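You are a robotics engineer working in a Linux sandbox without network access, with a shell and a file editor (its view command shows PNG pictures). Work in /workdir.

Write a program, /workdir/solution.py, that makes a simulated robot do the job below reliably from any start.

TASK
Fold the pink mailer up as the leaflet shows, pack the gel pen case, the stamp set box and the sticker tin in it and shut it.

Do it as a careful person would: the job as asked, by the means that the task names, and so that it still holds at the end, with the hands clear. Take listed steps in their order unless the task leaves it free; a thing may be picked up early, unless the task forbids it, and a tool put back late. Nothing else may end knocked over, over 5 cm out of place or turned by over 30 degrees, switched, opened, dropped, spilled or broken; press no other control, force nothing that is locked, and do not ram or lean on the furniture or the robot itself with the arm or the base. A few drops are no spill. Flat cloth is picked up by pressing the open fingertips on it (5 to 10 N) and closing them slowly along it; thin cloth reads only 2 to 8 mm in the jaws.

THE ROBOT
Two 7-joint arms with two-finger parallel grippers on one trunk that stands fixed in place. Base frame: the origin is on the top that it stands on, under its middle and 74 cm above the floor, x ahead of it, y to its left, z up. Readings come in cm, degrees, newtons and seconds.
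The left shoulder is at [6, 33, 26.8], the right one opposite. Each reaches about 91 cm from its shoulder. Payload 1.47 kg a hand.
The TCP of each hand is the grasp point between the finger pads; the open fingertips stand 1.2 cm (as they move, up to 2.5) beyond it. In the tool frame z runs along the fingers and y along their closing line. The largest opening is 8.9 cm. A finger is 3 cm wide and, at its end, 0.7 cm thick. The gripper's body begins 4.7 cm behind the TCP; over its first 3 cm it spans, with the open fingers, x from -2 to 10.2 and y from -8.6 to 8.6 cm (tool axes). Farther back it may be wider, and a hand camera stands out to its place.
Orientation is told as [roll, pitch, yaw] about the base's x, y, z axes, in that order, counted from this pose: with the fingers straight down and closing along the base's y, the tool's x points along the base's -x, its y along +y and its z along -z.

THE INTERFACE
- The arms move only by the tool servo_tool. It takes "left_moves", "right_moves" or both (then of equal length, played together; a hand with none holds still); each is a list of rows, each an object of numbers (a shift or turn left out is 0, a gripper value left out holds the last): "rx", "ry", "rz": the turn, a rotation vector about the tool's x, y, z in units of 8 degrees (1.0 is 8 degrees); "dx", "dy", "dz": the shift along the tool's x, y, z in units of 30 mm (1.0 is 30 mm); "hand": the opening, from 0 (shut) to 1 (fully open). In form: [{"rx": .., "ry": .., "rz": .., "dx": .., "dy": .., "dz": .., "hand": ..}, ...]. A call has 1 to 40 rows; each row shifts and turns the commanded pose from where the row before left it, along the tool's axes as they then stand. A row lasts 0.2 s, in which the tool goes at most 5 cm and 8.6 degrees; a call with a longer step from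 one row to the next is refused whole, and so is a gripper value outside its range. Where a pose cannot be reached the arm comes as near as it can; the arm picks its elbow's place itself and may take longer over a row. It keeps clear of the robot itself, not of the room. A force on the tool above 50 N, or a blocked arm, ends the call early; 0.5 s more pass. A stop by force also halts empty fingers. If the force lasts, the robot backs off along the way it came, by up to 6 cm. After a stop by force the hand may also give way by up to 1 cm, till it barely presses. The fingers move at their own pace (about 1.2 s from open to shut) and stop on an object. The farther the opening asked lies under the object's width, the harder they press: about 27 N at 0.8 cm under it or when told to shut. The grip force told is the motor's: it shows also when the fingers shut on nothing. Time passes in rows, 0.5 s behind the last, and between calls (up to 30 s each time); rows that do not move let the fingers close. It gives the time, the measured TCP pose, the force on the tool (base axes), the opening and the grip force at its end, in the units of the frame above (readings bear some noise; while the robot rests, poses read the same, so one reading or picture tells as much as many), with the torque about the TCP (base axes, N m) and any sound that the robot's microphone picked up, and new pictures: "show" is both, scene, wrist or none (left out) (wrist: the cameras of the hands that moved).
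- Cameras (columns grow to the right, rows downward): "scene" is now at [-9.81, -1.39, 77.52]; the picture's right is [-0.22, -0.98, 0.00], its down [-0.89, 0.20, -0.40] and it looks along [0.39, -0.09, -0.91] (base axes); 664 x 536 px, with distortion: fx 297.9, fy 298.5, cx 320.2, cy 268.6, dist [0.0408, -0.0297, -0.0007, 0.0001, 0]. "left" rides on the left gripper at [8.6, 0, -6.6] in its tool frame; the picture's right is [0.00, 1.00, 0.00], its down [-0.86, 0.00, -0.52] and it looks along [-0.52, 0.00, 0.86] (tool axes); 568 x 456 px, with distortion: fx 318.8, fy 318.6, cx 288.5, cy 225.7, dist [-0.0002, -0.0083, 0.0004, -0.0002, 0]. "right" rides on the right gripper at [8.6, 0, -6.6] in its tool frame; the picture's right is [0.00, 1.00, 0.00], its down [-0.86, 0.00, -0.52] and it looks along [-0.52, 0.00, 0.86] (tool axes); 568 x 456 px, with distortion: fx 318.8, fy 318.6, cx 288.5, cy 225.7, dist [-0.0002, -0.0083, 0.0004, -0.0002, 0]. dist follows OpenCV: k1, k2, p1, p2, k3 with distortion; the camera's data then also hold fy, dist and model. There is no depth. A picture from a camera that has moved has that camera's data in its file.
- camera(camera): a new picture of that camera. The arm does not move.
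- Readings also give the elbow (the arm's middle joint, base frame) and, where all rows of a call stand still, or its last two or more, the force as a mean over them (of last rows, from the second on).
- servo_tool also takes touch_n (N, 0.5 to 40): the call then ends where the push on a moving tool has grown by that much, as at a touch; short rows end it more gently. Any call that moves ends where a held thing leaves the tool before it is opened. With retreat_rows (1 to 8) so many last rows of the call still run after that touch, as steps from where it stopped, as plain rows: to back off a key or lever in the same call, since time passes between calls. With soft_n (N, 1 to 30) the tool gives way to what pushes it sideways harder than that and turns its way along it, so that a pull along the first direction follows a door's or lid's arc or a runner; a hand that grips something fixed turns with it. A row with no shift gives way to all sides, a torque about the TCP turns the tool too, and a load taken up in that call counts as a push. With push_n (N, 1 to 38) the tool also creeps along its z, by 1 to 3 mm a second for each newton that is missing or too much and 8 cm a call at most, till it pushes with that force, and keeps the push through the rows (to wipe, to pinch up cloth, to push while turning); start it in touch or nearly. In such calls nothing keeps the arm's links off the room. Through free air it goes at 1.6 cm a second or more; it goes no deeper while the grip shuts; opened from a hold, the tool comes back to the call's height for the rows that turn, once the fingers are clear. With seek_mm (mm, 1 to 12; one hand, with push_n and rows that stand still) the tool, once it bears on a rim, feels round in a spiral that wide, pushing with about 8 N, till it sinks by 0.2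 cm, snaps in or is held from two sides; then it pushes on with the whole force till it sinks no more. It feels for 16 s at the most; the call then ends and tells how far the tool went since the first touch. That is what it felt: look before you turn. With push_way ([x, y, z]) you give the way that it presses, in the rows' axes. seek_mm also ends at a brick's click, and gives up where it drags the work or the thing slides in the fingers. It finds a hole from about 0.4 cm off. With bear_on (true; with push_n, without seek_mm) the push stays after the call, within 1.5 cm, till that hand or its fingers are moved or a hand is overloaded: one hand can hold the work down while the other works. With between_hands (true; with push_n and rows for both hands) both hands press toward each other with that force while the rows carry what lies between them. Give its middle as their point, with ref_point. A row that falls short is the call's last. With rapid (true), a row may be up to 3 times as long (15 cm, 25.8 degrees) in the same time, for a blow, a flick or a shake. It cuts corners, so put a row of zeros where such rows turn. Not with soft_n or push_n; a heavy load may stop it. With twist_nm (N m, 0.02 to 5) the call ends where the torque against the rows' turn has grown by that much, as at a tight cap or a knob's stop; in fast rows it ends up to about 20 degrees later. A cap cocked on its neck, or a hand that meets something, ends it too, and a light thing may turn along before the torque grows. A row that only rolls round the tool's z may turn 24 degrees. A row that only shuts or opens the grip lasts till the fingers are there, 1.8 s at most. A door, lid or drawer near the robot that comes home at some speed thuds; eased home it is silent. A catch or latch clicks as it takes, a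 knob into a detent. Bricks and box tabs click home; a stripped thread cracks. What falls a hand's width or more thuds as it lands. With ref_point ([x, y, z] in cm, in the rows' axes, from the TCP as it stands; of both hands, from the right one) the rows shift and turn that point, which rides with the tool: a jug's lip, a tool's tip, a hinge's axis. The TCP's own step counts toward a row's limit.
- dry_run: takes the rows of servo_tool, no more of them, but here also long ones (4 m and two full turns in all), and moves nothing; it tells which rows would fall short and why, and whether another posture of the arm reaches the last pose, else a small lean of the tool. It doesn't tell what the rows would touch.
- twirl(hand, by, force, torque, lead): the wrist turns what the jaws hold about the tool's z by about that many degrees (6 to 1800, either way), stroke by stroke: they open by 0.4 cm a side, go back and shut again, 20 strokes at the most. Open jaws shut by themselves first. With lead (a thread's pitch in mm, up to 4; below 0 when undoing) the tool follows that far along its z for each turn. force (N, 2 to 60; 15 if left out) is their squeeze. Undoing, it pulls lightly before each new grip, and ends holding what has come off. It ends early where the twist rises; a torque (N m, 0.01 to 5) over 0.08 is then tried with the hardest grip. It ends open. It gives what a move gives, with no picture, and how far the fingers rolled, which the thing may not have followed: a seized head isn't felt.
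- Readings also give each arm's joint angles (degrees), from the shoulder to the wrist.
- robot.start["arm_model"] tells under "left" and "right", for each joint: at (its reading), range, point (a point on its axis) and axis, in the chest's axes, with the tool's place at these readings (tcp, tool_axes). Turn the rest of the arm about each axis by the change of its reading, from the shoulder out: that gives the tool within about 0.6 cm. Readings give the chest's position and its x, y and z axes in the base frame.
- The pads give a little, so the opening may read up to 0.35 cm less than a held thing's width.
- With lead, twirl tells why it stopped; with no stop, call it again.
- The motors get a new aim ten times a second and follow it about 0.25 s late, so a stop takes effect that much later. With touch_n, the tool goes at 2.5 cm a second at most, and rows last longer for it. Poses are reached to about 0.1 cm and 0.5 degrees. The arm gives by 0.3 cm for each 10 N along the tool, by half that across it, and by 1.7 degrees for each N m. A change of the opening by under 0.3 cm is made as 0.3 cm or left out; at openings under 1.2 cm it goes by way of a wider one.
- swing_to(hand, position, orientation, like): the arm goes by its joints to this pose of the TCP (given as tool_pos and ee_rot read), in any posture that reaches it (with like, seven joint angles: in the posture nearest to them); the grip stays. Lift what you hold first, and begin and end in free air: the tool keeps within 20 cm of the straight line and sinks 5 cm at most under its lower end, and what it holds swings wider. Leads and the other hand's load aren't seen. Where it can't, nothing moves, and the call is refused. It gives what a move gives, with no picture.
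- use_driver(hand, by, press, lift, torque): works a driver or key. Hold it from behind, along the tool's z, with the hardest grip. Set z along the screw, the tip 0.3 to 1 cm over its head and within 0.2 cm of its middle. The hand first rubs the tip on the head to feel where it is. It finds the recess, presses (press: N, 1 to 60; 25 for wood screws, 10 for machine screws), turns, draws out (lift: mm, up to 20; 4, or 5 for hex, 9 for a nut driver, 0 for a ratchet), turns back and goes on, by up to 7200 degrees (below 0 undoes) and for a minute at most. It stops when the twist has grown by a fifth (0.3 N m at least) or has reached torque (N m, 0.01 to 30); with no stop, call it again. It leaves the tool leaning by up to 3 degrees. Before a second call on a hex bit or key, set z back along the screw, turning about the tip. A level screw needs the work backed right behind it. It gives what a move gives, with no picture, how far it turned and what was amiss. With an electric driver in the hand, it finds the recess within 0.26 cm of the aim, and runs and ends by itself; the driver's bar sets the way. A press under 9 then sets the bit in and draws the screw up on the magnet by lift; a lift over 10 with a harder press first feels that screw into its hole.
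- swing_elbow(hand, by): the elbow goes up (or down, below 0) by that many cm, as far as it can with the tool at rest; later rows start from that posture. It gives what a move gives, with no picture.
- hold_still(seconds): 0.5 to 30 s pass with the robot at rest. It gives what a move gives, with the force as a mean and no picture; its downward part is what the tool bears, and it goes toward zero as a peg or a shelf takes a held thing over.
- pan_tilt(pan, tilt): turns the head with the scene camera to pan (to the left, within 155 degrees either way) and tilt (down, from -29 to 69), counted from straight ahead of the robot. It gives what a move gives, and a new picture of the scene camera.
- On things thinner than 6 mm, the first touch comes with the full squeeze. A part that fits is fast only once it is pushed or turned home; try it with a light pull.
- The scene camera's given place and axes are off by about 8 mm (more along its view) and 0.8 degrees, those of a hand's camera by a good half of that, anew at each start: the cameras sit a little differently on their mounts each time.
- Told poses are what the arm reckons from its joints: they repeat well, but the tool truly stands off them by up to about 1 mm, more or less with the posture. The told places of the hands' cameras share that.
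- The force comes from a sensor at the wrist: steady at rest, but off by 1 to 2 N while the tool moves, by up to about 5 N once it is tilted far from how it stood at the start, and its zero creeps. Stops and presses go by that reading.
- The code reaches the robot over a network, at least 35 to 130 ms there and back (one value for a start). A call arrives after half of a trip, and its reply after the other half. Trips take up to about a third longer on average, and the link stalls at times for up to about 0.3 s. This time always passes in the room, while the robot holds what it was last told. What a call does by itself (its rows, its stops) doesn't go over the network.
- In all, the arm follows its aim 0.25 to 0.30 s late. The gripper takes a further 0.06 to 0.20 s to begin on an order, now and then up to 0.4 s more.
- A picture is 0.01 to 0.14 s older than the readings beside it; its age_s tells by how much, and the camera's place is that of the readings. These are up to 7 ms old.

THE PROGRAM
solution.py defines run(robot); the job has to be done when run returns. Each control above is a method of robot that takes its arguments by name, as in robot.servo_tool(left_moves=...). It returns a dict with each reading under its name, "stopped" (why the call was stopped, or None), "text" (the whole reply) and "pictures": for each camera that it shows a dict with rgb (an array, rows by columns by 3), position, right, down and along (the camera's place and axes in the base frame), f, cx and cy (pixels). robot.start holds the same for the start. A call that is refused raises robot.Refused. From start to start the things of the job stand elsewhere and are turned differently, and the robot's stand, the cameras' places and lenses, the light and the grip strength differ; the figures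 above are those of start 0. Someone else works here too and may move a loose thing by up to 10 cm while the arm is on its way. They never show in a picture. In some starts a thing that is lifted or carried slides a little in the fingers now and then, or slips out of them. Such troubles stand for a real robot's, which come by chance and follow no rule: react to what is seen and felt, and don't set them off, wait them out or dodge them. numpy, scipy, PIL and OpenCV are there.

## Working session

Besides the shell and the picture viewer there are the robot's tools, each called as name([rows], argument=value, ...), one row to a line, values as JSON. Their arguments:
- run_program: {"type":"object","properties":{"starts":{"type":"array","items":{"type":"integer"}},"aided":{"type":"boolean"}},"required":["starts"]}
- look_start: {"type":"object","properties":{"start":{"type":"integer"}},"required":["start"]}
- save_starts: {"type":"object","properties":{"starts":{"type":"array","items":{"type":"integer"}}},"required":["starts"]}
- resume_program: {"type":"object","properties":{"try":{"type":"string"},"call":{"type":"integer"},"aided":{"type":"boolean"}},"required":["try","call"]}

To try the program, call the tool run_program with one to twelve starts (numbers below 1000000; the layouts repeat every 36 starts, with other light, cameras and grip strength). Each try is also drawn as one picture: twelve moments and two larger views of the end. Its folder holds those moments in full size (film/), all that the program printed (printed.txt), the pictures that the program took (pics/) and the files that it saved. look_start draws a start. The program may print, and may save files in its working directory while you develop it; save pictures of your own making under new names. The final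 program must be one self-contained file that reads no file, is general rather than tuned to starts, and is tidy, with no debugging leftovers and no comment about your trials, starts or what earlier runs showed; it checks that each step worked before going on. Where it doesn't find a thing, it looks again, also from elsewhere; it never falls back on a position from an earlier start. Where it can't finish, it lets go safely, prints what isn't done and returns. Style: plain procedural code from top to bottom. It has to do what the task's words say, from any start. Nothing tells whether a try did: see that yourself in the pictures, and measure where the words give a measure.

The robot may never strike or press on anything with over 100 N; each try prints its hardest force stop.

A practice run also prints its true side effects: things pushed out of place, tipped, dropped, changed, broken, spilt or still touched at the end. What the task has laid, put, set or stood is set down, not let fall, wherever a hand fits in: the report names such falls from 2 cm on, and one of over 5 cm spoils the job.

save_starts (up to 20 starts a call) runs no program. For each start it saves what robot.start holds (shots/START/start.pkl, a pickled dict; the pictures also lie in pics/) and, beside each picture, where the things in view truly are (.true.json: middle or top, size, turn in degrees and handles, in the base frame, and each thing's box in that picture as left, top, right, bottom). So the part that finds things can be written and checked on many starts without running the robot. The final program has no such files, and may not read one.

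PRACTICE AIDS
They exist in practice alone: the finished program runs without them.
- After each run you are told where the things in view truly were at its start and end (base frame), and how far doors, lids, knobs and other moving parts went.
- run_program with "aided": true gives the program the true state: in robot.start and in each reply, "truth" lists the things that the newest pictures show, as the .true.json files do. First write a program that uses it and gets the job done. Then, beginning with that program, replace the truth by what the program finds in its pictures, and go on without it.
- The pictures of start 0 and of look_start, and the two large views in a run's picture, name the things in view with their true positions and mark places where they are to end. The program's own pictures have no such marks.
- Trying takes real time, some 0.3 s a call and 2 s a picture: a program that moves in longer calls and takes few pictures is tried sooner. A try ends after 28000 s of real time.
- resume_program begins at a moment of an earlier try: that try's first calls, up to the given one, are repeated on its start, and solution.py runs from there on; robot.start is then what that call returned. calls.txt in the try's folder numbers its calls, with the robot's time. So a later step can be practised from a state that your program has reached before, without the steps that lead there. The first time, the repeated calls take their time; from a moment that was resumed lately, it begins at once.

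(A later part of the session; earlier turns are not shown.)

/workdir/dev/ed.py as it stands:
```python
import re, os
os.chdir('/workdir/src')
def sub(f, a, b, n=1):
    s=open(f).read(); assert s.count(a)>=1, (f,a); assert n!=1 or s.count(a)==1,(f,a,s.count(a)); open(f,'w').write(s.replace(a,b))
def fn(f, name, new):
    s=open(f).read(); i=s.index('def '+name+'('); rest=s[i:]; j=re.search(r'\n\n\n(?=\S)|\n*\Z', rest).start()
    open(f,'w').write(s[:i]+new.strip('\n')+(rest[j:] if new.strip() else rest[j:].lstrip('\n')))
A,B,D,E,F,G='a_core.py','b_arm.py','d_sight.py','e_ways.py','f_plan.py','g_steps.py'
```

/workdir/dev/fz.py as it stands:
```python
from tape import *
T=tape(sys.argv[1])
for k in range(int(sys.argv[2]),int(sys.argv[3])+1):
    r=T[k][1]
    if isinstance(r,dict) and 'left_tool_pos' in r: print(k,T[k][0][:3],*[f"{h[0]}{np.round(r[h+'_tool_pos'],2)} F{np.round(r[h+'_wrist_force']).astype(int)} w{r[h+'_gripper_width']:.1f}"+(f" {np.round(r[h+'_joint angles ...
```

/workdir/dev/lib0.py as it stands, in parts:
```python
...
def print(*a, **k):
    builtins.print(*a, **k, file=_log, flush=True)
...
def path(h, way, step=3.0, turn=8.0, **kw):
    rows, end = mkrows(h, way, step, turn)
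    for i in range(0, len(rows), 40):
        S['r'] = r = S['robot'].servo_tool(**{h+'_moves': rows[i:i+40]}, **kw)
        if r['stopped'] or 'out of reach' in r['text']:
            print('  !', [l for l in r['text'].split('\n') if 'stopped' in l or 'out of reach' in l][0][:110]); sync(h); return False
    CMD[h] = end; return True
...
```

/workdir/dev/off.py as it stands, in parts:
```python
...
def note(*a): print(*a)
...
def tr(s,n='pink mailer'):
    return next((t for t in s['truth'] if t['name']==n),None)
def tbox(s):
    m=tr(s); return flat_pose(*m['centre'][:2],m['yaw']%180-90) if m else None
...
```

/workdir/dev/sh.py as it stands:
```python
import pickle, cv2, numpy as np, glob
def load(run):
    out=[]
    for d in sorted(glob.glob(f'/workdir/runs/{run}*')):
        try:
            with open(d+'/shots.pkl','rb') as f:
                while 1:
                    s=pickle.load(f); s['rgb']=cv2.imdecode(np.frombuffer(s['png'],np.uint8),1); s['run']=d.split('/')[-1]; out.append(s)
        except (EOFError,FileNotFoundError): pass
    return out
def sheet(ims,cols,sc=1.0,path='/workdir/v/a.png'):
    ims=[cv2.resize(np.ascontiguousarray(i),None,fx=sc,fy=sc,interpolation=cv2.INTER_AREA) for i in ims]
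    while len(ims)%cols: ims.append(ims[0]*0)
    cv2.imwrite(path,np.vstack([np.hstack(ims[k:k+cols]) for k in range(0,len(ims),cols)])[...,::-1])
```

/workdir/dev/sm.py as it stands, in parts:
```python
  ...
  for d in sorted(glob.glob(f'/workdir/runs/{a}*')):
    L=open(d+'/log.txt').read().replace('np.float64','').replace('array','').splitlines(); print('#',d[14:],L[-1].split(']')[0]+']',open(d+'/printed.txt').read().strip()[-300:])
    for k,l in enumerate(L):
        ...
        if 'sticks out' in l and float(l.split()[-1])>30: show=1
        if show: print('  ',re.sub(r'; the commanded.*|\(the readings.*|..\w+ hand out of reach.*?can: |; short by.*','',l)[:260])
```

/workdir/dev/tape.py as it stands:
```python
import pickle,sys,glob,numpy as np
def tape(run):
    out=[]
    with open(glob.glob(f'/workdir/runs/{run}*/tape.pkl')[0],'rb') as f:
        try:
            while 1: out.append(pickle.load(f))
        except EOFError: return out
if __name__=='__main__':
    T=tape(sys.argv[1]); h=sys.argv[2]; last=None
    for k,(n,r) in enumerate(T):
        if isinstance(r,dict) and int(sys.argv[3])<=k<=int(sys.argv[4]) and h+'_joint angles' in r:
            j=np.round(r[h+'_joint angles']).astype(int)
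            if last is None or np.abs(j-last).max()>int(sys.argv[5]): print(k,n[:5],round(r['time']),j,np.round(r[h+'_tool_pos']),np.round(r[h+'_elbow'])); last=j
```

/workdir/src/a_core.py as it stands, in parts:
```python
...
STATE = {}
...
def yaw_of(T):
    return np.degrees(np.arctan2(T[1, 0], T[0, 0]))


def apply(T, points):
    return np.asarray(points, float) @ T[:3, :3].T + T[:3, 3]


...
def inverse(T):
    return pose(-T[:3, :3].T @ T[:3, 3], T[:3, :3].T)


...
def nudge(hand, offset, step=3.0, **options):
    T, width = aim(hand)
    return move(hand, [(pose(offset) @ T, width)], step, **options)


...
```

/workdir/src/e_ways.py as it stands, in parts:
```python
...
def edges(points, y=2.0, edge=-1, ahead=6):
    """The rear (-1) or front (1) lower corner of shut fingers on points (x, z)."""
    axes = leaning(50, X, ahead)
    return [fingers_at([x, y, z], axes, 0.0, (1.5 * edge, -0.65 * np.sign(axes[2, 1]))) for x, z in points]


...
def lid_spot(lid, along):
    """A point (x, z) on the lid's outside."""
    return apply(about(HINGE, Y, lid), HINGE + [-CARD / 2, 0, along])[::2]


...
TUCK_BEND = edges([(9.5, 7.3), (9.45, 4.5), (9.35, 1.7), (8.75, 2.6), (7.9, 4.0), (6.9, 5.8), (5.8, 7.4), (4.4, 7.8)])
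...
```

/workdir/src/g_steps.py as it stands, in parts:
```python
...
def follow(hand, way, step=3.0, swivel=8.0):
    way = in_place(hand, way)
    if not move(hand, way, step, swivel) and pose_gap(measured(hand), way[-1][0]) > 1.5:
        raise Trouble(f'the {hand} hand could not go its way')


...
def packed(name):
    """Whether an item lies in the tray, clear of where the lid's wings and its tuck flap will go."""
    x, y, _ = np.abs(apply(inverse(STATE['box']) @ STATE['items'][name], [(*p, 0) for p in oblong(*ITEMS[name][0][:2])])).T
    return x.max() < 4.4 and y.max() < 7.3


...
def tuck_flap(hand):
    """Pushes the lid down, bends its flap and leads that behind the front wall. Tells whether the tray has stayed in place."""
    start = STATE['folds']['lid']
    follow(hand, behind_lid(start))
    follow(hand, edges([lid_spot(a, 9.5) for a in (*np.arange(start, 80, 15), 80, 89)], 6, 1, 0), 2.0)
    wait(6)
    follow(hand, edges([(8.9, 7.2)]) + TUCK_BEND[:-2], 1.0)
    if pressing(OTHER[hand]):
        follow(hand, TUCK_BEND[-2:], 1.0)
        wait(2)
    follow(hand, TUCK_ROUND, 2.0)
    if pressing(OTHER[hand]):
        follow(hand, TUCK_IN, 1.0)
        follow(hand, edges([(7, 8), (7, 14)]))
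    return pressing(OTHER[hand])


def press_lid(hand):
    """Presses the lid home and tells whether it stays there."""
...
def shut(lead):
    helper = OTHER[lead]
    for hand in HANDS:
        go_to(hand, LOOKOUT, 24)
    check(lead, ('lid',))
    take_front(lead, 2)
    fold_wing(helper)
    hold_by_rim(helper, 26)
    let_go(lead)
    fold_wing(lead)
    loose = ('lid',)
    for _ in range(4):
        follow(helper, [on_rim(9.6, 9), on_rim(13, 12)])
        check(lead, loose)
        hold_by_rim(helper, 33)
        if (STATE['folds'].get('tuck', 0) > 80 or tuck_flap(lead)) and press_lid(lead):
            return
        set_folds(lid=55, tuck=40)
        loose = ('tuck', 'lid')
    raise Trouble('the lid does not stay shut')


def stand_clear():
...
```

```bash
cd /workdir/dev; grep -v "^$" ../runs/099_start415/log.txt | cut -c1-200 | head -50; python3 - <<'E'
from tape import *
T=tape('098_start415')
print(T[308][1]['text'][:1500])
E
```

```text
--- live 306 560.4 564.2
[599s c309]   L(0.5 10.4 6.56 w9.0 F -7 3 29) R(10.5 -1.6 7.55 w0.0 F -1 0 1) (0.2 0.1 z0.2 y-1 t0) front=90.0 lw=94 lid=88 rt=84
[600s c311]   L(0.5 10.4 6.56 w9.0 F -6 3 29) R(11.0 -1.6 7.62 w0.0 F -2 -0 1) (0.2 0.1 z0.2 y-1 t0) front=90.0 lw=94 lid=88 rt=84
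[601s c313]   L(0.5 10.4 6.56 w9.0 F -6 3 28) R(11.1 -1.5 5.25 w0.0 F -1 -0 6) (0.2 0.1 z0.2 y-1 t0) front=90.9 lw=94 lid=87 tuck=30
[602s c315]   L(0.5 10.4 6.55 w9.0 F -6 3 28) R(11.0 -1.7 2.15 w0.0 F 2 -1 1) (0.2 0.1 z0.2 y-1 t0) front=91.1 lw=94 lid=86 ri=95
[603s c317]   L(0.5 10.4 6.54 w9.0 F -7 3 28) R(10.5 -1.7 2.97 w0.0 F 4 -1 -0) (0.2 0.1 z0.2 y-1 t0) front=91.1 lw=94 lid=84 ri=95
[604s c319]   L(0.5 10.4 6.53 w9.0 F -6 3 28) R(9.6 -1.7 4.35 w0.0 F 3 0 0) (0.2 0.1 z0.2 y-1 t0) front=91.1 lw=94 lid=75 rt=84
[606s c321]   L(0.5 10.4 6.53 w9.0 F -6 3 28) R(8.6 -1.7 6.22 w0.0 F 2 -1 0) (0.2 0.1 z0.2 y-1 t0) front=91.0 lw=94 lid=64 rt=84
[607s c323]   L(0.5 10.4 6.53 w9.0 F -7 3 28) R(7.5 -1.7 7.72 w0.0 F 2 -1 0) (0.2 0.1 z0.2 y-1 t0) front=91.0 lw=94 lid=54 rt=84
[608s c325]   L(0.5 10.4 6.53 w9.0 F -7 3 28) R(6.0 -1.7 8.19 w0.0 F 2 -1 0) (0.2 0.1 z0.2 y-1 t0) front=91.0 lw=94 lid=49 rt=84
[612s c328]   L(0.5 10.4 6.52 w9.0 F -7 3 28) R(8.1 -1.5 7.96 w0.0 F 0 -0 0) (0.2 0.1 z0.2 y-1 t0) front=90.9 lw=94 rt=84 tuck=90
[613s c330]   L(0.5 10.4 6.52 w9.1 F -6 3 28) R(11.5 -1.5 8.36 w0.0 F -1 -0 0) (0.2 0.1 z0.2 y-1 t0) front=90.9 lw=94 lid=52 tuck=62
[614s c332]   L(0.5 10.4 6.52 w9.1 F -6 3 27) R(12.0 -1.6 14.46 w0.0 F -1 -0 0) (0.2 0.1 z0.2 y-1 t0) back=89.3 front=90.9 lw=94 lid=52 tuck=62
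[616s c334]   L(0.5 10.4 6.51 w9.1 F -6 3 27) R(7.8 -1.6 14.92 w0.0 F -1 -0 0) (0.2 0.1 z0.2 y-1 t0) back=89.4 front=90.9 lw=94 lid=52 tuck=62
[618s c336]   L(0.5 10.4 6.50 w9.1 F -6 2 27) R(7.8 -1.5 12.41 w0.0 F -0 -1 0) (0.2 0.1 z0.2 y-1 t0) front=90.8 lw=94 lid=53 rt=84 tuck=64
[619s c338]   L(0.5 10.4 6.50 w9.1 F -6 3 27) R(7.2 -1.5 11.37 w0.0 F 1 -1 1) (0.2 0.1 z0.2 y-1 t0) front=90.8 lw=94 lid=54 rt=84 tuck=82
[620s c340]   L(0.5 10.4 6.50 w9.1 F -6 3 27) R(6.1 -1.5 11.05 w0.0 F 2 -1 1) (0.2 0.1 z0.2 y-1 t0) front=90.8 lw=94 lid=53 rt=84
[621s c342]   L(0.5 10.4 6.50 w9.1 F -6 3 26) R(4.8 -1.5 11.24 w0.0 F 4 -0 2) (0.2 0.1 z0.2 y-1 t0) front=90.8 lw=94 lid=52 rt=84
[622s c344]   L(0.5 10.4 6.49 w9.1 F -6 3 26) R(5.1 -1.5 10.22 w0.0 F 5 1 3) (0.2 0.1 z0.2 y-1 t0) front=90.8 lw=94 lid=59 rt=84
[623s c346]   L(0.5 10.4 6.48 w9.1 F -5 3 26) R(5.5 -1.6 8.92 w0.0 F 3 -0 1) (0.2 0.1 z0.2 y-1 t0) front=90.8 lw=94 lid=66 rt=84
[624s c348]   L(0.5 10.5 6.47 w9.1 F -6 3 26) R(5.9 -1.6 7.99 w0.0 F 2 -1 0) (0.2 0.1 z0.2 y-1 t0) front=90.8 lw=94 lid=70 rt=84
[626s c350]   L(0.5 10.5 6.45 w9.1 F -5 3 25) R(8.5 -1.5 8.42 w0.0 F -1 -0 -0) (0.2 0.1 z0.2 y-1 t0) front=90.5 lw=94 lid=68 rt=84
[627s c352]   L(0.5 10.5 6.45 w9.1 F -5 2 26) R(8.6 -1.5 14.40 w0.0 F -1 -0 -0) (0.2 0.1 z0.2 y-1 t0) back=88.5 front=90.4 lw=94 lid=68 rt=84
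[627s c352] == press_lid right
[641s c358] look r ok 0.79 moved(0.3 -0.2 -0) | true (-0.1 0.1 z0.2 y-0 t0) rt=84 ri=95
[641s c358]   sticks out 3185 0
[641s c358]   sticks out 454 0
[642s c359] stopped: stopped in row 3 (left hand): the held thing left the tool; the commanded pose is now the measured one
time: 574.8
left_tool_pos: [54.8, 5.66, 7.65]
left_ee_rot: [4.2, -20.4, -101.9]
left_wrist_force: [0.5, 0.1, 2.1]
left_ft_torque: [0.0, 0.04, -0.06]
left_gripper_width: 8.89
left_gripper_force: 0.0
left_joint angles: [9.5, 24.9, 15.9, 115.2, 22.4, 34.2, 84.5]
left_elbow: [22.5, 28.81, 51.19]
right_tool_pos: [63.12, -11.84, 9.0]
right_ee_rot: [-52.4, -3.2, 167.0]
right_wrist_force: [1.2, -0.7, 4.3]
right_ft_torque: [0.09, -0.06, -0.1]
right_gripper_width: 0.0
right_gripper_force: 22.5
right_joint angles: [31.3, 36.6, -29.8, 106.0, 86.2, 65.0, -35.9]
right_elbow: [25.39, -24.29, 47.59]
right joints allow a turn about the tool's z of: [210.0, -140.0]
chest position: [0.0, -0.01, 26.81]
chest axes: [[1.0, 0.0, 0.0001], [0.0, 1.0, 0.0], [-0.0001, 0.0, 1.0]]
head pan, tilt: [-41.3, 50.0]
stops so far: 1, the hardest at 58 N
stopped in row 17 (right hand): the force on the tool passed its limit at 58 N (the readings are from after the stop); the commanded pose is now the measured one
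```

```bash
cd /workdir/dev; cat tape.py; cat > w1.py <<'E'
from tape import *
import glob, re, os
from sh import load
for d in sorted(sum((glob.glob(f'/workdir/runs/{a}*') for a in sys.argv[1:]),[])):
    run=d[14:]
    if not os.path.exists(d+'/log.txt'): continue
    L=open(d+'/log.txt').read(); m=re.search(r'c(\d+)\] == tuck_flap (\w+)',L)
    if not m: continue
    T=tape(run); c=int(m.group(1)); h=m.group(2)
    k=next(k for k in range(c,len(T)) if T[k][0]=='hold_still')
    S=[s for s in load(run) if s['call']<=c][-1]; tf=S['folds']
    o='left' if h=='right' else 'right'
    mx=re.findall(r'',L)
    print(run,h,np.round(T[k][1][h+'_wrist_force']).astype(int),round(T[k][1][h+'_tool_pos'][2],2),'lead wing',tf.get(h+' wing'),'helper wing',tf.get(o+' wing'),'lid',tf.get('lid'))
E
python3 w1.py 08[5-9] 09
```

```text
import pickle,sys,glob,numpy as np
def tape(run):
    out=[]
    with open(glob.glob(f'/workdir/runs/{run}*/tape.pkl')[0],'rb') as f:
        try:
            while 1: out.append(pickle.load(f))
        except EOFError: return out
if __name__=='__main__':
    T=tape(sys.argv[1]); h=sys.argv[2]; last=None
    for k,(n,r) in enumerate(T):
        if isinstance(r,dict) and int(sys.argv[3])<=k<=int(sys.argv[4]) and h+'_joint angles' in r:
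            j=np.round(r[h+'_joint angles']).astype(int)
            if last is None or np.abs(j-last).max()>int(sys.argv[5]): print(k,n[:5],round(r['time']),j,np.round(r[h+'_tool_pos']),np.round(r[h+'_elbow'])); last=j
085_start19 right [1 0 2] 9.18 lead wing 96.7 helper wing 96.4 lid -20.0
085_start28 right [ 4 -2  3] 9.25 lead wing 99.8 helper wing 94.1 lid -18.6
085_start30 right [ 1 -1  2] 9.25 lead wing 99.7 helper wing 97.1 lid -18.8
085_start6 left [-2  0  4] 9.44 lead wing 99.6 helper wing 94.1 lid -19.3
085_start7 right [ 0 -1  2] 9.35 lead wing 100.2 helper wing 97.9 lid -18.6
086_start20 right [ 0 -1  1] 9.32 lead wing 100.1 helper wing 93.9 lid -19.8
086_start22 right [ 0 -1  1] 9.32 lead wing 98.6 helper wing 95.7 lid -18.9
086_start23 right [-2  0  4] 9.19 lead wing 99.8 helper wing 95.8 lid -20.7
086_start29 right [1 0 2] 9.23 lead wing 98.5 helper wing 96.9 lid -18.5
091_start16 right [ 1 -1  2] 9.29 lead wing 98.0 helper wing 96.0 lid -20.9
091_start21 right [1 0 1] 9.41 lead wing 98.2 helper wing 94.4 lid -17.2
091_start24 right [ 0 -1  4] 9.11 lead wing 98.0 helper wing 94.1 lid -21.3
091_start25 right [1 0 2] 9.23 lead wing 99.5 helper wing 96.0 lid -17.5
091_start26 right [-1 -1 -1] 9.37 lead wing 98.7 helper wing 93.9 lid -20.0
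091_start27 right [1 0 2] 9.41 lead wing 97.6 helper wing 96.5 lid -21.1
092_start19 right [1 0 2] 9.22 lead wing None helper wing 96.1 lid -19.7
092_start31 right [ 1 -1  3] 9.34 lead wing 98.6 helper wing 96.8 lid -20.0
092_start32 right [-1  0  3] 9.18 lead wing 98.5 helper wing 97.7 lid -18.4
092_start33 right [ 0 -1  2] 9.18 lead wing 99.4 helper wing 96.9 lid -19.9
092_start34 right [1 0 2] 9.43 lead wing 97.1 helper wing 95.4 lid -21.6
092_start35 right [1 0 2] 9.22 lead wing 97.7 helper wing 96.7 lid -18.9
094_start368 right [-2 -2  1] 9.38 lead wing 99.9 helper wing 96.4 lid -20.3
097_start368 right [-2 -2  1] 9.2 lead wing 96.2 helper wing 95.3 lid -18.8
098_start396 right [-1 -1  1] 9.38 lead wing 99.4 helper wing 98.1 lid -17.6
098_start413 right [0 0 2] 9.28 lead wing 100.0 helper wing 95.6 lid -18.4
098_start415 right [-7 -1 14] 9.91 lead wing 99.6 helper wing 99.3 lid -19.1
098_start419 right [2 0 2] 9.16 lead wing 99.2 helper wing 95.0 lid -19.8
098_start426 right [1 0 1] 9.3 lead wing 96.5 helper wing 96.2 lid -19.0
```

```bash
cd /workdir/dev; cat > w2.py <<'E'
from off import *
import re, os
for d in sorted(sum((glob.glob(f'/workdir/runs/{a}*') for a in sys.argv[1:]),[])):
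    run=d[14:]
    if not os.path.exists(d+'/log.txt') or 'in box' not in open(d+'/log.txt').read(): continue
    out=[]
    for s in load(run):
        B=tbox(s); p=tr(s,'gel pen case')
        if B is not None and p:
            q=apply(inverse(B),p['centre'])
            if abs(q[1])<4 and abs(q[0])<4:
                t=f"({q[0]:.1f} {q[1]:.1f} {(p['yaw']-yaw_of(B))%180-90:.0f})"
                if not out or t!=out[-1]: out.append(t)
    print(run,*out[:1],*out[1:][-4:])
E
python3 w2.py 091 092 098; grep -n "in box\|put \|pick failed" ../runs/098_start415/log.txt
```

```text
091_start16 (1.0 0.0 0) (1.0 -0.1 0) (1.0 0.0 0) (1.0 0.0 1) (1.0 0.0 0)
091_start21 (0.9 0.2 0) (0.9 0.3 0) (0.9 0.2 -1)
091_start24 (1.3 -0.2 0) (1.3 -0.1 -1) (1.3 -0.2 0) (1.3 -0.1 -1)
091_start25 (1.1 0.0 0) (1.0 -0.1 0) (1.1 0.0 0) (1.0 -0.1 0) (1.0 0.0 0)
091_start26 (1.3 -0.0 -1) (1.4 -0.1 -1) (1.3 -0.0 0) (1.4 -0.1 -1) (1.4 -0.1 0)
091_start27 (1.2 -0.2 -1) (1.1 -0.1 -1) (1.1 -0.2 -1) (1.1 -0.1 -1) (1.1 -0.2 0)
092_start19 (1.0 0.1 0) (1.0 0.0 0) (1.0 0.1 0) (1.0 0.0 0) (1.0 0.1 0)
092_start31 (1.2 -0.2 0) (1.3 -0.2 0) (1.2 -0.2 0) (1.3 -0.2 0) (1.2 -0.2 0)
092_start32 (1.1 -0.1 0) (1.1 0.0 0) (1.0 0.0 0) (1.0 -0.1 0) (1.1 0.0 0)
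092_start33 (0.9 -0.3 0) (0.9 -0.3 -1) (0.9 -0.3 0) (1.0 -0.3 0) (0.9 -0.3 0)
092_start34 (1.0 0.2 0) (1.0 0.2 0) (1.1 0.2 0) (1.1 0.1 0) (1.1 0.2 0)
092_start35 (1.2 -0.0 0) (1.2 -0.1 0) (1.2 0.0 -1) (1.2 -0.1 0) (1.2 -0.0 0)
098_start396 (0.9 0.3 0) (1.0 0.3 0) (1.0 0.2 0) (0.9 0.3 0) (1.0 0.2 0)
098_start413 (1.1 -0.1 -1) (1.2 -0.1 -1) (1.2 -0.0 -1) (1.1 -0.1 -1) (1.2 -0.1 -1)
098_start415 (1.0 -0.6 0) (1.0 -0.7 0) (1.0 -0.6 0) (1.0 -0.7 0) (1.1 -0.6 1)
098_start419 (1.0 -0.3 -1) (1.0 -0.4 -1) (1.1 -0.3 -1) (1.0 -0.3 -1)
098_start426 (0.9 -0.0 0) (0.9 -0.0 -1) (1.0 -0.1 -1) (0.9 -0.1 -1) (0.9 -0.0 -1)
65:[386s c215]   put True 3.92 [-2.  0.  5.]
69:[391s c219]   in box [ 1.1 -0.6 90.7]
75:[408s c226]   pick failed [-2.  3. 13.]
85:[448s c242]   put True 4.8 [0. 0. 0.]
89:[452s c246]   in box [ 0.7  0.  90.8]
97:[478s c258]   put True 4.49 [ 1. -0.  0.]
101:[482s c262]   in box [-0.  -0.1 89.9]
```

```bash
cd /workdir/dev; python3 - <<'E'
exec(open('/workdir/dev/ed.py').read())
sub(G,'''    follow(hand, edges([(8.9, 7.2)]) + TUCK_BEND[:-2], 1.0)''','''    follow(hand, edges([lid_spot(84, 9.5)], 6, 1, 0) + edges([(8.9, 8.0)]) + TUCK_BEND[:-2], 1.0)''')
sub(G,'''        if (STATE['folds'].get('tuck', 0) > 80 or tuck_flap(lead)) and press_lid(lead):
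            return
''','''        try:
            if (STATE['folds'].get('tuck', 0) > 80 or tuck_flap(lead)) and press_lid(lead):
                return
        except Trouble:
            note('TROUBLE caught')
            nudge(lead, 8 * Z)
''')
sub(G,'y.max() < 7.3','y.max() < 7.2')
E
sed 's/np.float64//g; s/array//g; s/; the commanded.*//' ../runs/098_start419/log.txt | sed -n '1,58p' | grep -v "look . ok" | cut -c1-190; python3 fz.py 098_start419 20 31 left right | cut -c1-170;  python3 fz.py 098_start419 68 84 left | cut -c1-130
```

```text
[11s c5] survey [0.6, 0.69, 0.48]
[17s c9] survey [0.61, 0.69, 0.48]
[17s c9] == drag
[17s c9] lead left 32 [([ 23., -31.,  32.]), ([ 29., -25.,  32.])] ((0.6), (0.2))
[34s c17] stopped: stopped in row 3 (right hand): the held thing left the tool
[36s c19] lead right 7 [([ 26., -27.,  36.])] ((0.6), (0.2))
[55s c27] calibrated 3 0.96 {'left': ([-0.2, -0.2, -0.3, -0.3,  0.3,  0.5]), 'right': ([ 0.1, -0.4, -0.4,  0.3, -0. , -0.3])}
[55s c27] == raise_front right
[55s c27]   pin 13 2 5.0 -4.5
[66s c31] short: left 2.9 [  -9.9 -113.5   98.3  129.1  121.    50.9   79.9] ["left hand out of reach, approached as far as the arm can: row 3 (row 3: the arm would meet the robot's body; sh
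[77s c37] == drag
[77s c37] lead right 5 [([ 26., -27.,  36.])] ((0.6), (0.2))
[93s c47] calibrated 4 0.95 {'left': ([-0.2, -0. , -0.2, -0.2,  0.3,  0.4]), 'right': ([ 0.1, -0.4, -0.4,  0.2, -0. , -0.3])}
[93s c47] == raise_front right
[93s c47]   pin 13 2 6.0 -4.5
[103s c51] short: left 2.8 [ -11.  -110.2   98.8  128.3  119.3   48.8   79.1] ["left hand out of reach, approached as far as the arm can: row 3 (row 3: the arm would meet the robot's body; s
[113s c57] == drag
[113s c57] lead right 6 [([ 26., -27.,  36.])] ((0.6), (0.2))
[129s c67] calibrated 4 0.95 {'left': ([-0.2, -0. , -0.2, -0.1,  0.3,  0.4]), 'right': ([ 0. , -0.3, -0.4,  0.3,  0.1, -0.4])}
[129s c67] == raise_front right
[129s c67]   pin 4 2 6.0 -4.5
[140s c72] stopped: stopped in row 1 (left hand): the arm was blocked (arm near the robot's body)
[142s c74] stopped: stopped in row 3 (left hand): the arm was blocked (hand on something outside)
[144s c76] stopped: stopped in row 1 (left hand): the arm was blocked (hand on something outside)
[145s c77] stopped: stopped in row 1 (left hand): the arm was blocked (hand on something outside)
[146s c78] stopped: stopped in row 3 (left hand): the arm was blocked (hand on something outside)
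[148s c79] stopped: stopped in row 3 (left hand): the arm was blocked (hand on something outside)
[148s c80] stopped: stopped in row 2 (left hand): the arm was blocked (hand on something outside)
[149s c81] stopped: stopped in row 1 (left hand): the arm was blocked (hand on something outside)
[160s c87] == drag
[160s c87] lead right 6 [([ 26., -27.,  37.])] ((0.6), (0.2))
[170s c95] calibrated 3 0.96 {'left': ([-0.2, -0.1, -0.2, -0.3,  0.3,  0.5]), 'right': ([ 0.1, -0.3, -0.4,  0.3, -0.1, -0.2])}
[170s c95] == raise_front right
[170s c95]   pin 4 2 6.0 -4.5
20 ser l[37.94 66.09 34.44] F[0 0 0] w0.0 [-13  -4 -32 102  -2  82 -44] r[ 41.5  -37.57  24.22] F[0 0 0] w0.0 [ -1  -6 -15 121  13  86 -56]
21 ser l[20.05 -8.32 24.13] F[ 0  0 -1] w0.0 [ 27 -31  46 144  24  36  92] r[ 41.47 -37.55  24.21] F[0 0 0] w0.0 [ -1  -6 -15 121  13  86 -56]
22 ser l[20.11 -8.28 24.19] F[-1  0  0] w0.0 [ 27 -31  45 144  24  36  92] r[ 29.6  -38.25  26.31] F[0 0 0] w0.0 [   8  -40  -22  142   -4   86 -134]
24 ser l[20.11 -8.28 24.2 ] F[-1  0  0] w0.0 [ 27 -31  45 144  24  36  92] r[ 42.07 -38.84  24.17] F[1 0 0] w0.0 [ -1  -4 -17 119  13  86 -57]
26 ser l[20.02 -9.26 24.18] F[-1  0  0] w0.0 [ 25 -29  47 143  23  36  93] r[ 42.03 -38.84  24.18] F[0 0 0] w0.0 [ -1  -5 -17 119  13  86 -57]
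28 ser l[20.01 -9.25 24.17] F[0 0 0] w0.0 [ 25 -29  47 143  23  36  93] r[ 33.37 -21.5   14.48] F[0 0 0] w8.9 [  1 -28  22 155  11  54  68]
29 ser l[ 18.37 -21.24  10.23] F[0 0 0] w0.0 [-16 -79 103 128 108  27  65] r[ 33.36 -21.52  14.47] F[0 0 0] w8.9 [  2 -28  22 155  11  54  68]
31 ser l[ 18.32 -21.33   5.58] F[0 0 0] w0.0 [ -10 -114   98  129  121   51   80] r[ 33.37 -21.51  14.47] F[0 0 0] w8.9 [  2 -28  22 155  11  54  68]
68 ser l[20.32 -9.11 24.15] F[ 0  0 -1] w0.0 [ -8 -67  65 138  68  66  63] r[ 33.19 -21.47  14.51] F[0 0 0] w8.8
69 ser l[ 18.6  -21.87  10.67] F[ 0  0 -1] w0.0 [-37 -35 122 130  42   6  98] r[ 33.21 -21.47  14.53] F[0 0 0] w8.8
71 ser l[ 18.65 -21.82   2.99] F[0 0 0] w0.0 [-56 -39 143 130  30  -7 109] r[ 33.21 -21.47  14.53] F[0 0 0] w8.8
72 ser l[ 18.64 -21.81   2.97] F[0 0 0] w0.0 [-56 -39 143 130  30  -7 109] r[ 33.21 -21.47  14.52] F[0 0 0] w8.8
73 ser l[ 18.61 -21.8    2.51] F[0 1 2] w0.0 [-57 -39 144 129  30  -8 109] r[ 33.21 -21.47  14.53] F[0 0 0] w8.8
74 ser l[ 18.58 -21.8    2.51] F[-1  1  2] w0.0 [-57 -39 144 129  30  -8 109] r[ 33.21 -21.47  14.53] F[0 0 0] w8.8
75 ser l[ 18.6  -21.85   2.42] F[-2  3 11] w0.0 [-57 -40 144 130  31  -9 109] r[ 33.21 -21.47  14.53] F[0 0 0] w8.8
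76 ser l[ 18.57 -21.84   2.5 ] F[-1  1  2] w0.0 [-57 -40 144 130  31  -9 109] r[ 33.21 -21.47  14.53] F[0 0 0] w8.8
77 ser l[ 18.57 -21.84   2.52] F[0 0 1] w0.0 [-57 -40 144 130  31  -9 109] r[ 33.21 -21.47  14.53] F[0 0 0] w8.8
78 ser l[ 18.57 -21.84   2.51] F[0 0 1] w0.0 [-57 -40 144 130  31  -9 109] r[ 33.21 -21.47  14.53] F[0 0 0] w8.8
79 ser l[ 18.56 -21.84   2.5 ] F[-1  0  2] w0.0 [-57 -40 144 130  31  -9 109] r[ 33.21 -21.47  14.53] F[0 0 0] w8.8
80 ser l[ 18.56 -21.84   2.52] F[0 0 1] w0.0 [-57 -40 144 130  31  -9 109] r[ 33.21 -21.47  14.53] F[0 0 0] w8.8
81 ser l[ 18.56 -21.84   2.52] F[0 0 1] w0.0 [-57 -39 144 130  31  -9 109] r[ 33.21 -21.47  14.53] F[0 0 0] w8.8
82 ser l[ 18.56 -21.79  13.55] F[0 0 0] w0.0 [-33 -31 116 131  28   8 108] r[ 33.21 -21.47  14.52] F[0 0 0] w8.8
83 ser l[ 18.56 -21.83  13.53] F[-1  0  0] w0.0 [-33 -31 116 131  28   8 108] r[ 33.21 -21.47  14.53] F[0 0 0] w8.8
84 ser l[ 18.56 -21.83  13.53] F[0 0 0] w0.0 [-33 -31 116 131  28   8 108] r[ 33.26 -21.47  23.59] F[0 0 0] w8.8
```

View /workdir/runs/098_start419/film.png

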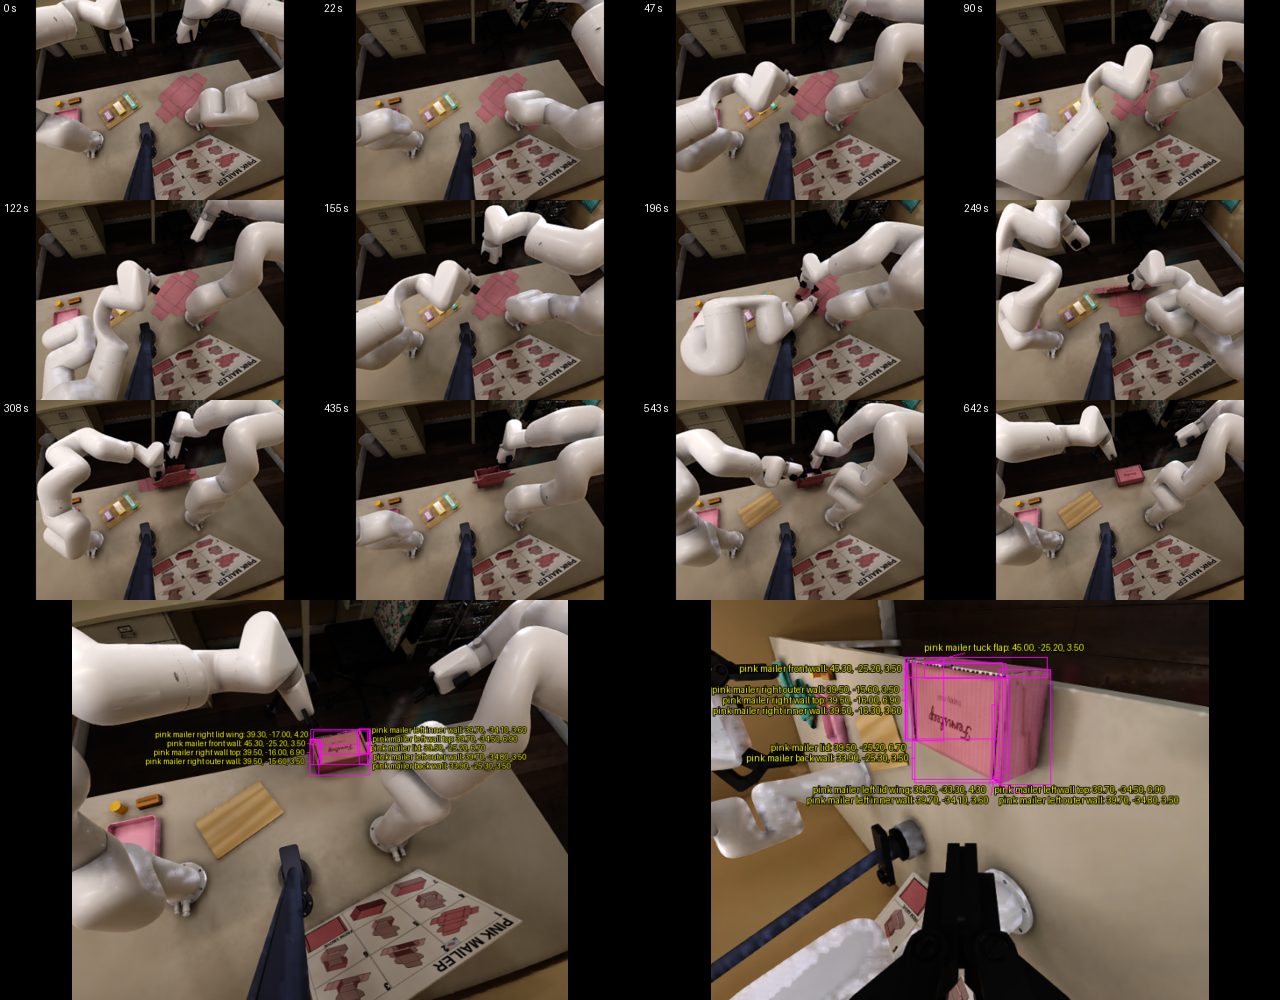

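```bash
cd /workdir; ls; ls runs | tail -20; wc -l src/*.py; cat dev/mk.py | head -80
```

```text
dev
old
pics
runs
shots
solution.py
src
start0
v
092_start33
092_start34
092_start35
093_start361
093_start362
093_start368
094_start11
094_start3
094_start368
095_start368
096_start368
097_start11
097_start368
098_start396
098_start407
098_start413
098_start415
098_start419
098_start426
099_start415
  244 src/a_core.py
  182 src/b_arm.py
   49 src/c_blank.py
  253 src/d_sight.py
  142 src/e_ways.py
  210 src/f_plan.py
  757 src/g_steps.py
 1837 total
# mk.py [RUN:CALL] [watch=a,b] [old=f,g] [files] : joins src and dev helpers into solution.py
# old=f,g : keep the replayed run's own source, and take only these functions from src
import sys, glob, re
new = ''.join(open(f).read() for f in sorted(glob.glob('../src/*.py')))
src = new + open('dev.py').read()
for a in sys.argv[1:]:
    if a.startswith('watch='): src += f'WATCH = {tuple(a[6:].split(","))!r}\n'
    elif a.startswith('old='):
        tail = src[src.rindex('REPLAY = ('):]
        src = open(glob.glob(f'../runs/{run}*/solution.py')[0]).read() + tail
        for n in a[4:].split(','):
            r = new[new.index(f'def {n}('):]; src += '\n' + r[:re.search(r'\n\n\n(?=\S)|\n*\Z', r).start()] + f'\nif {n!r} in TRACED: _traced({n!r})\n'
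    elif ':' in a: run = a.split(':')[0]; src += f'REPLAY = ({run!r}, {a.split(":")[1]})\n'
    else: src += open(a).read()
open('../solution.py', 'w').write(src); compile(src, 'solution.py', 'exec')
```

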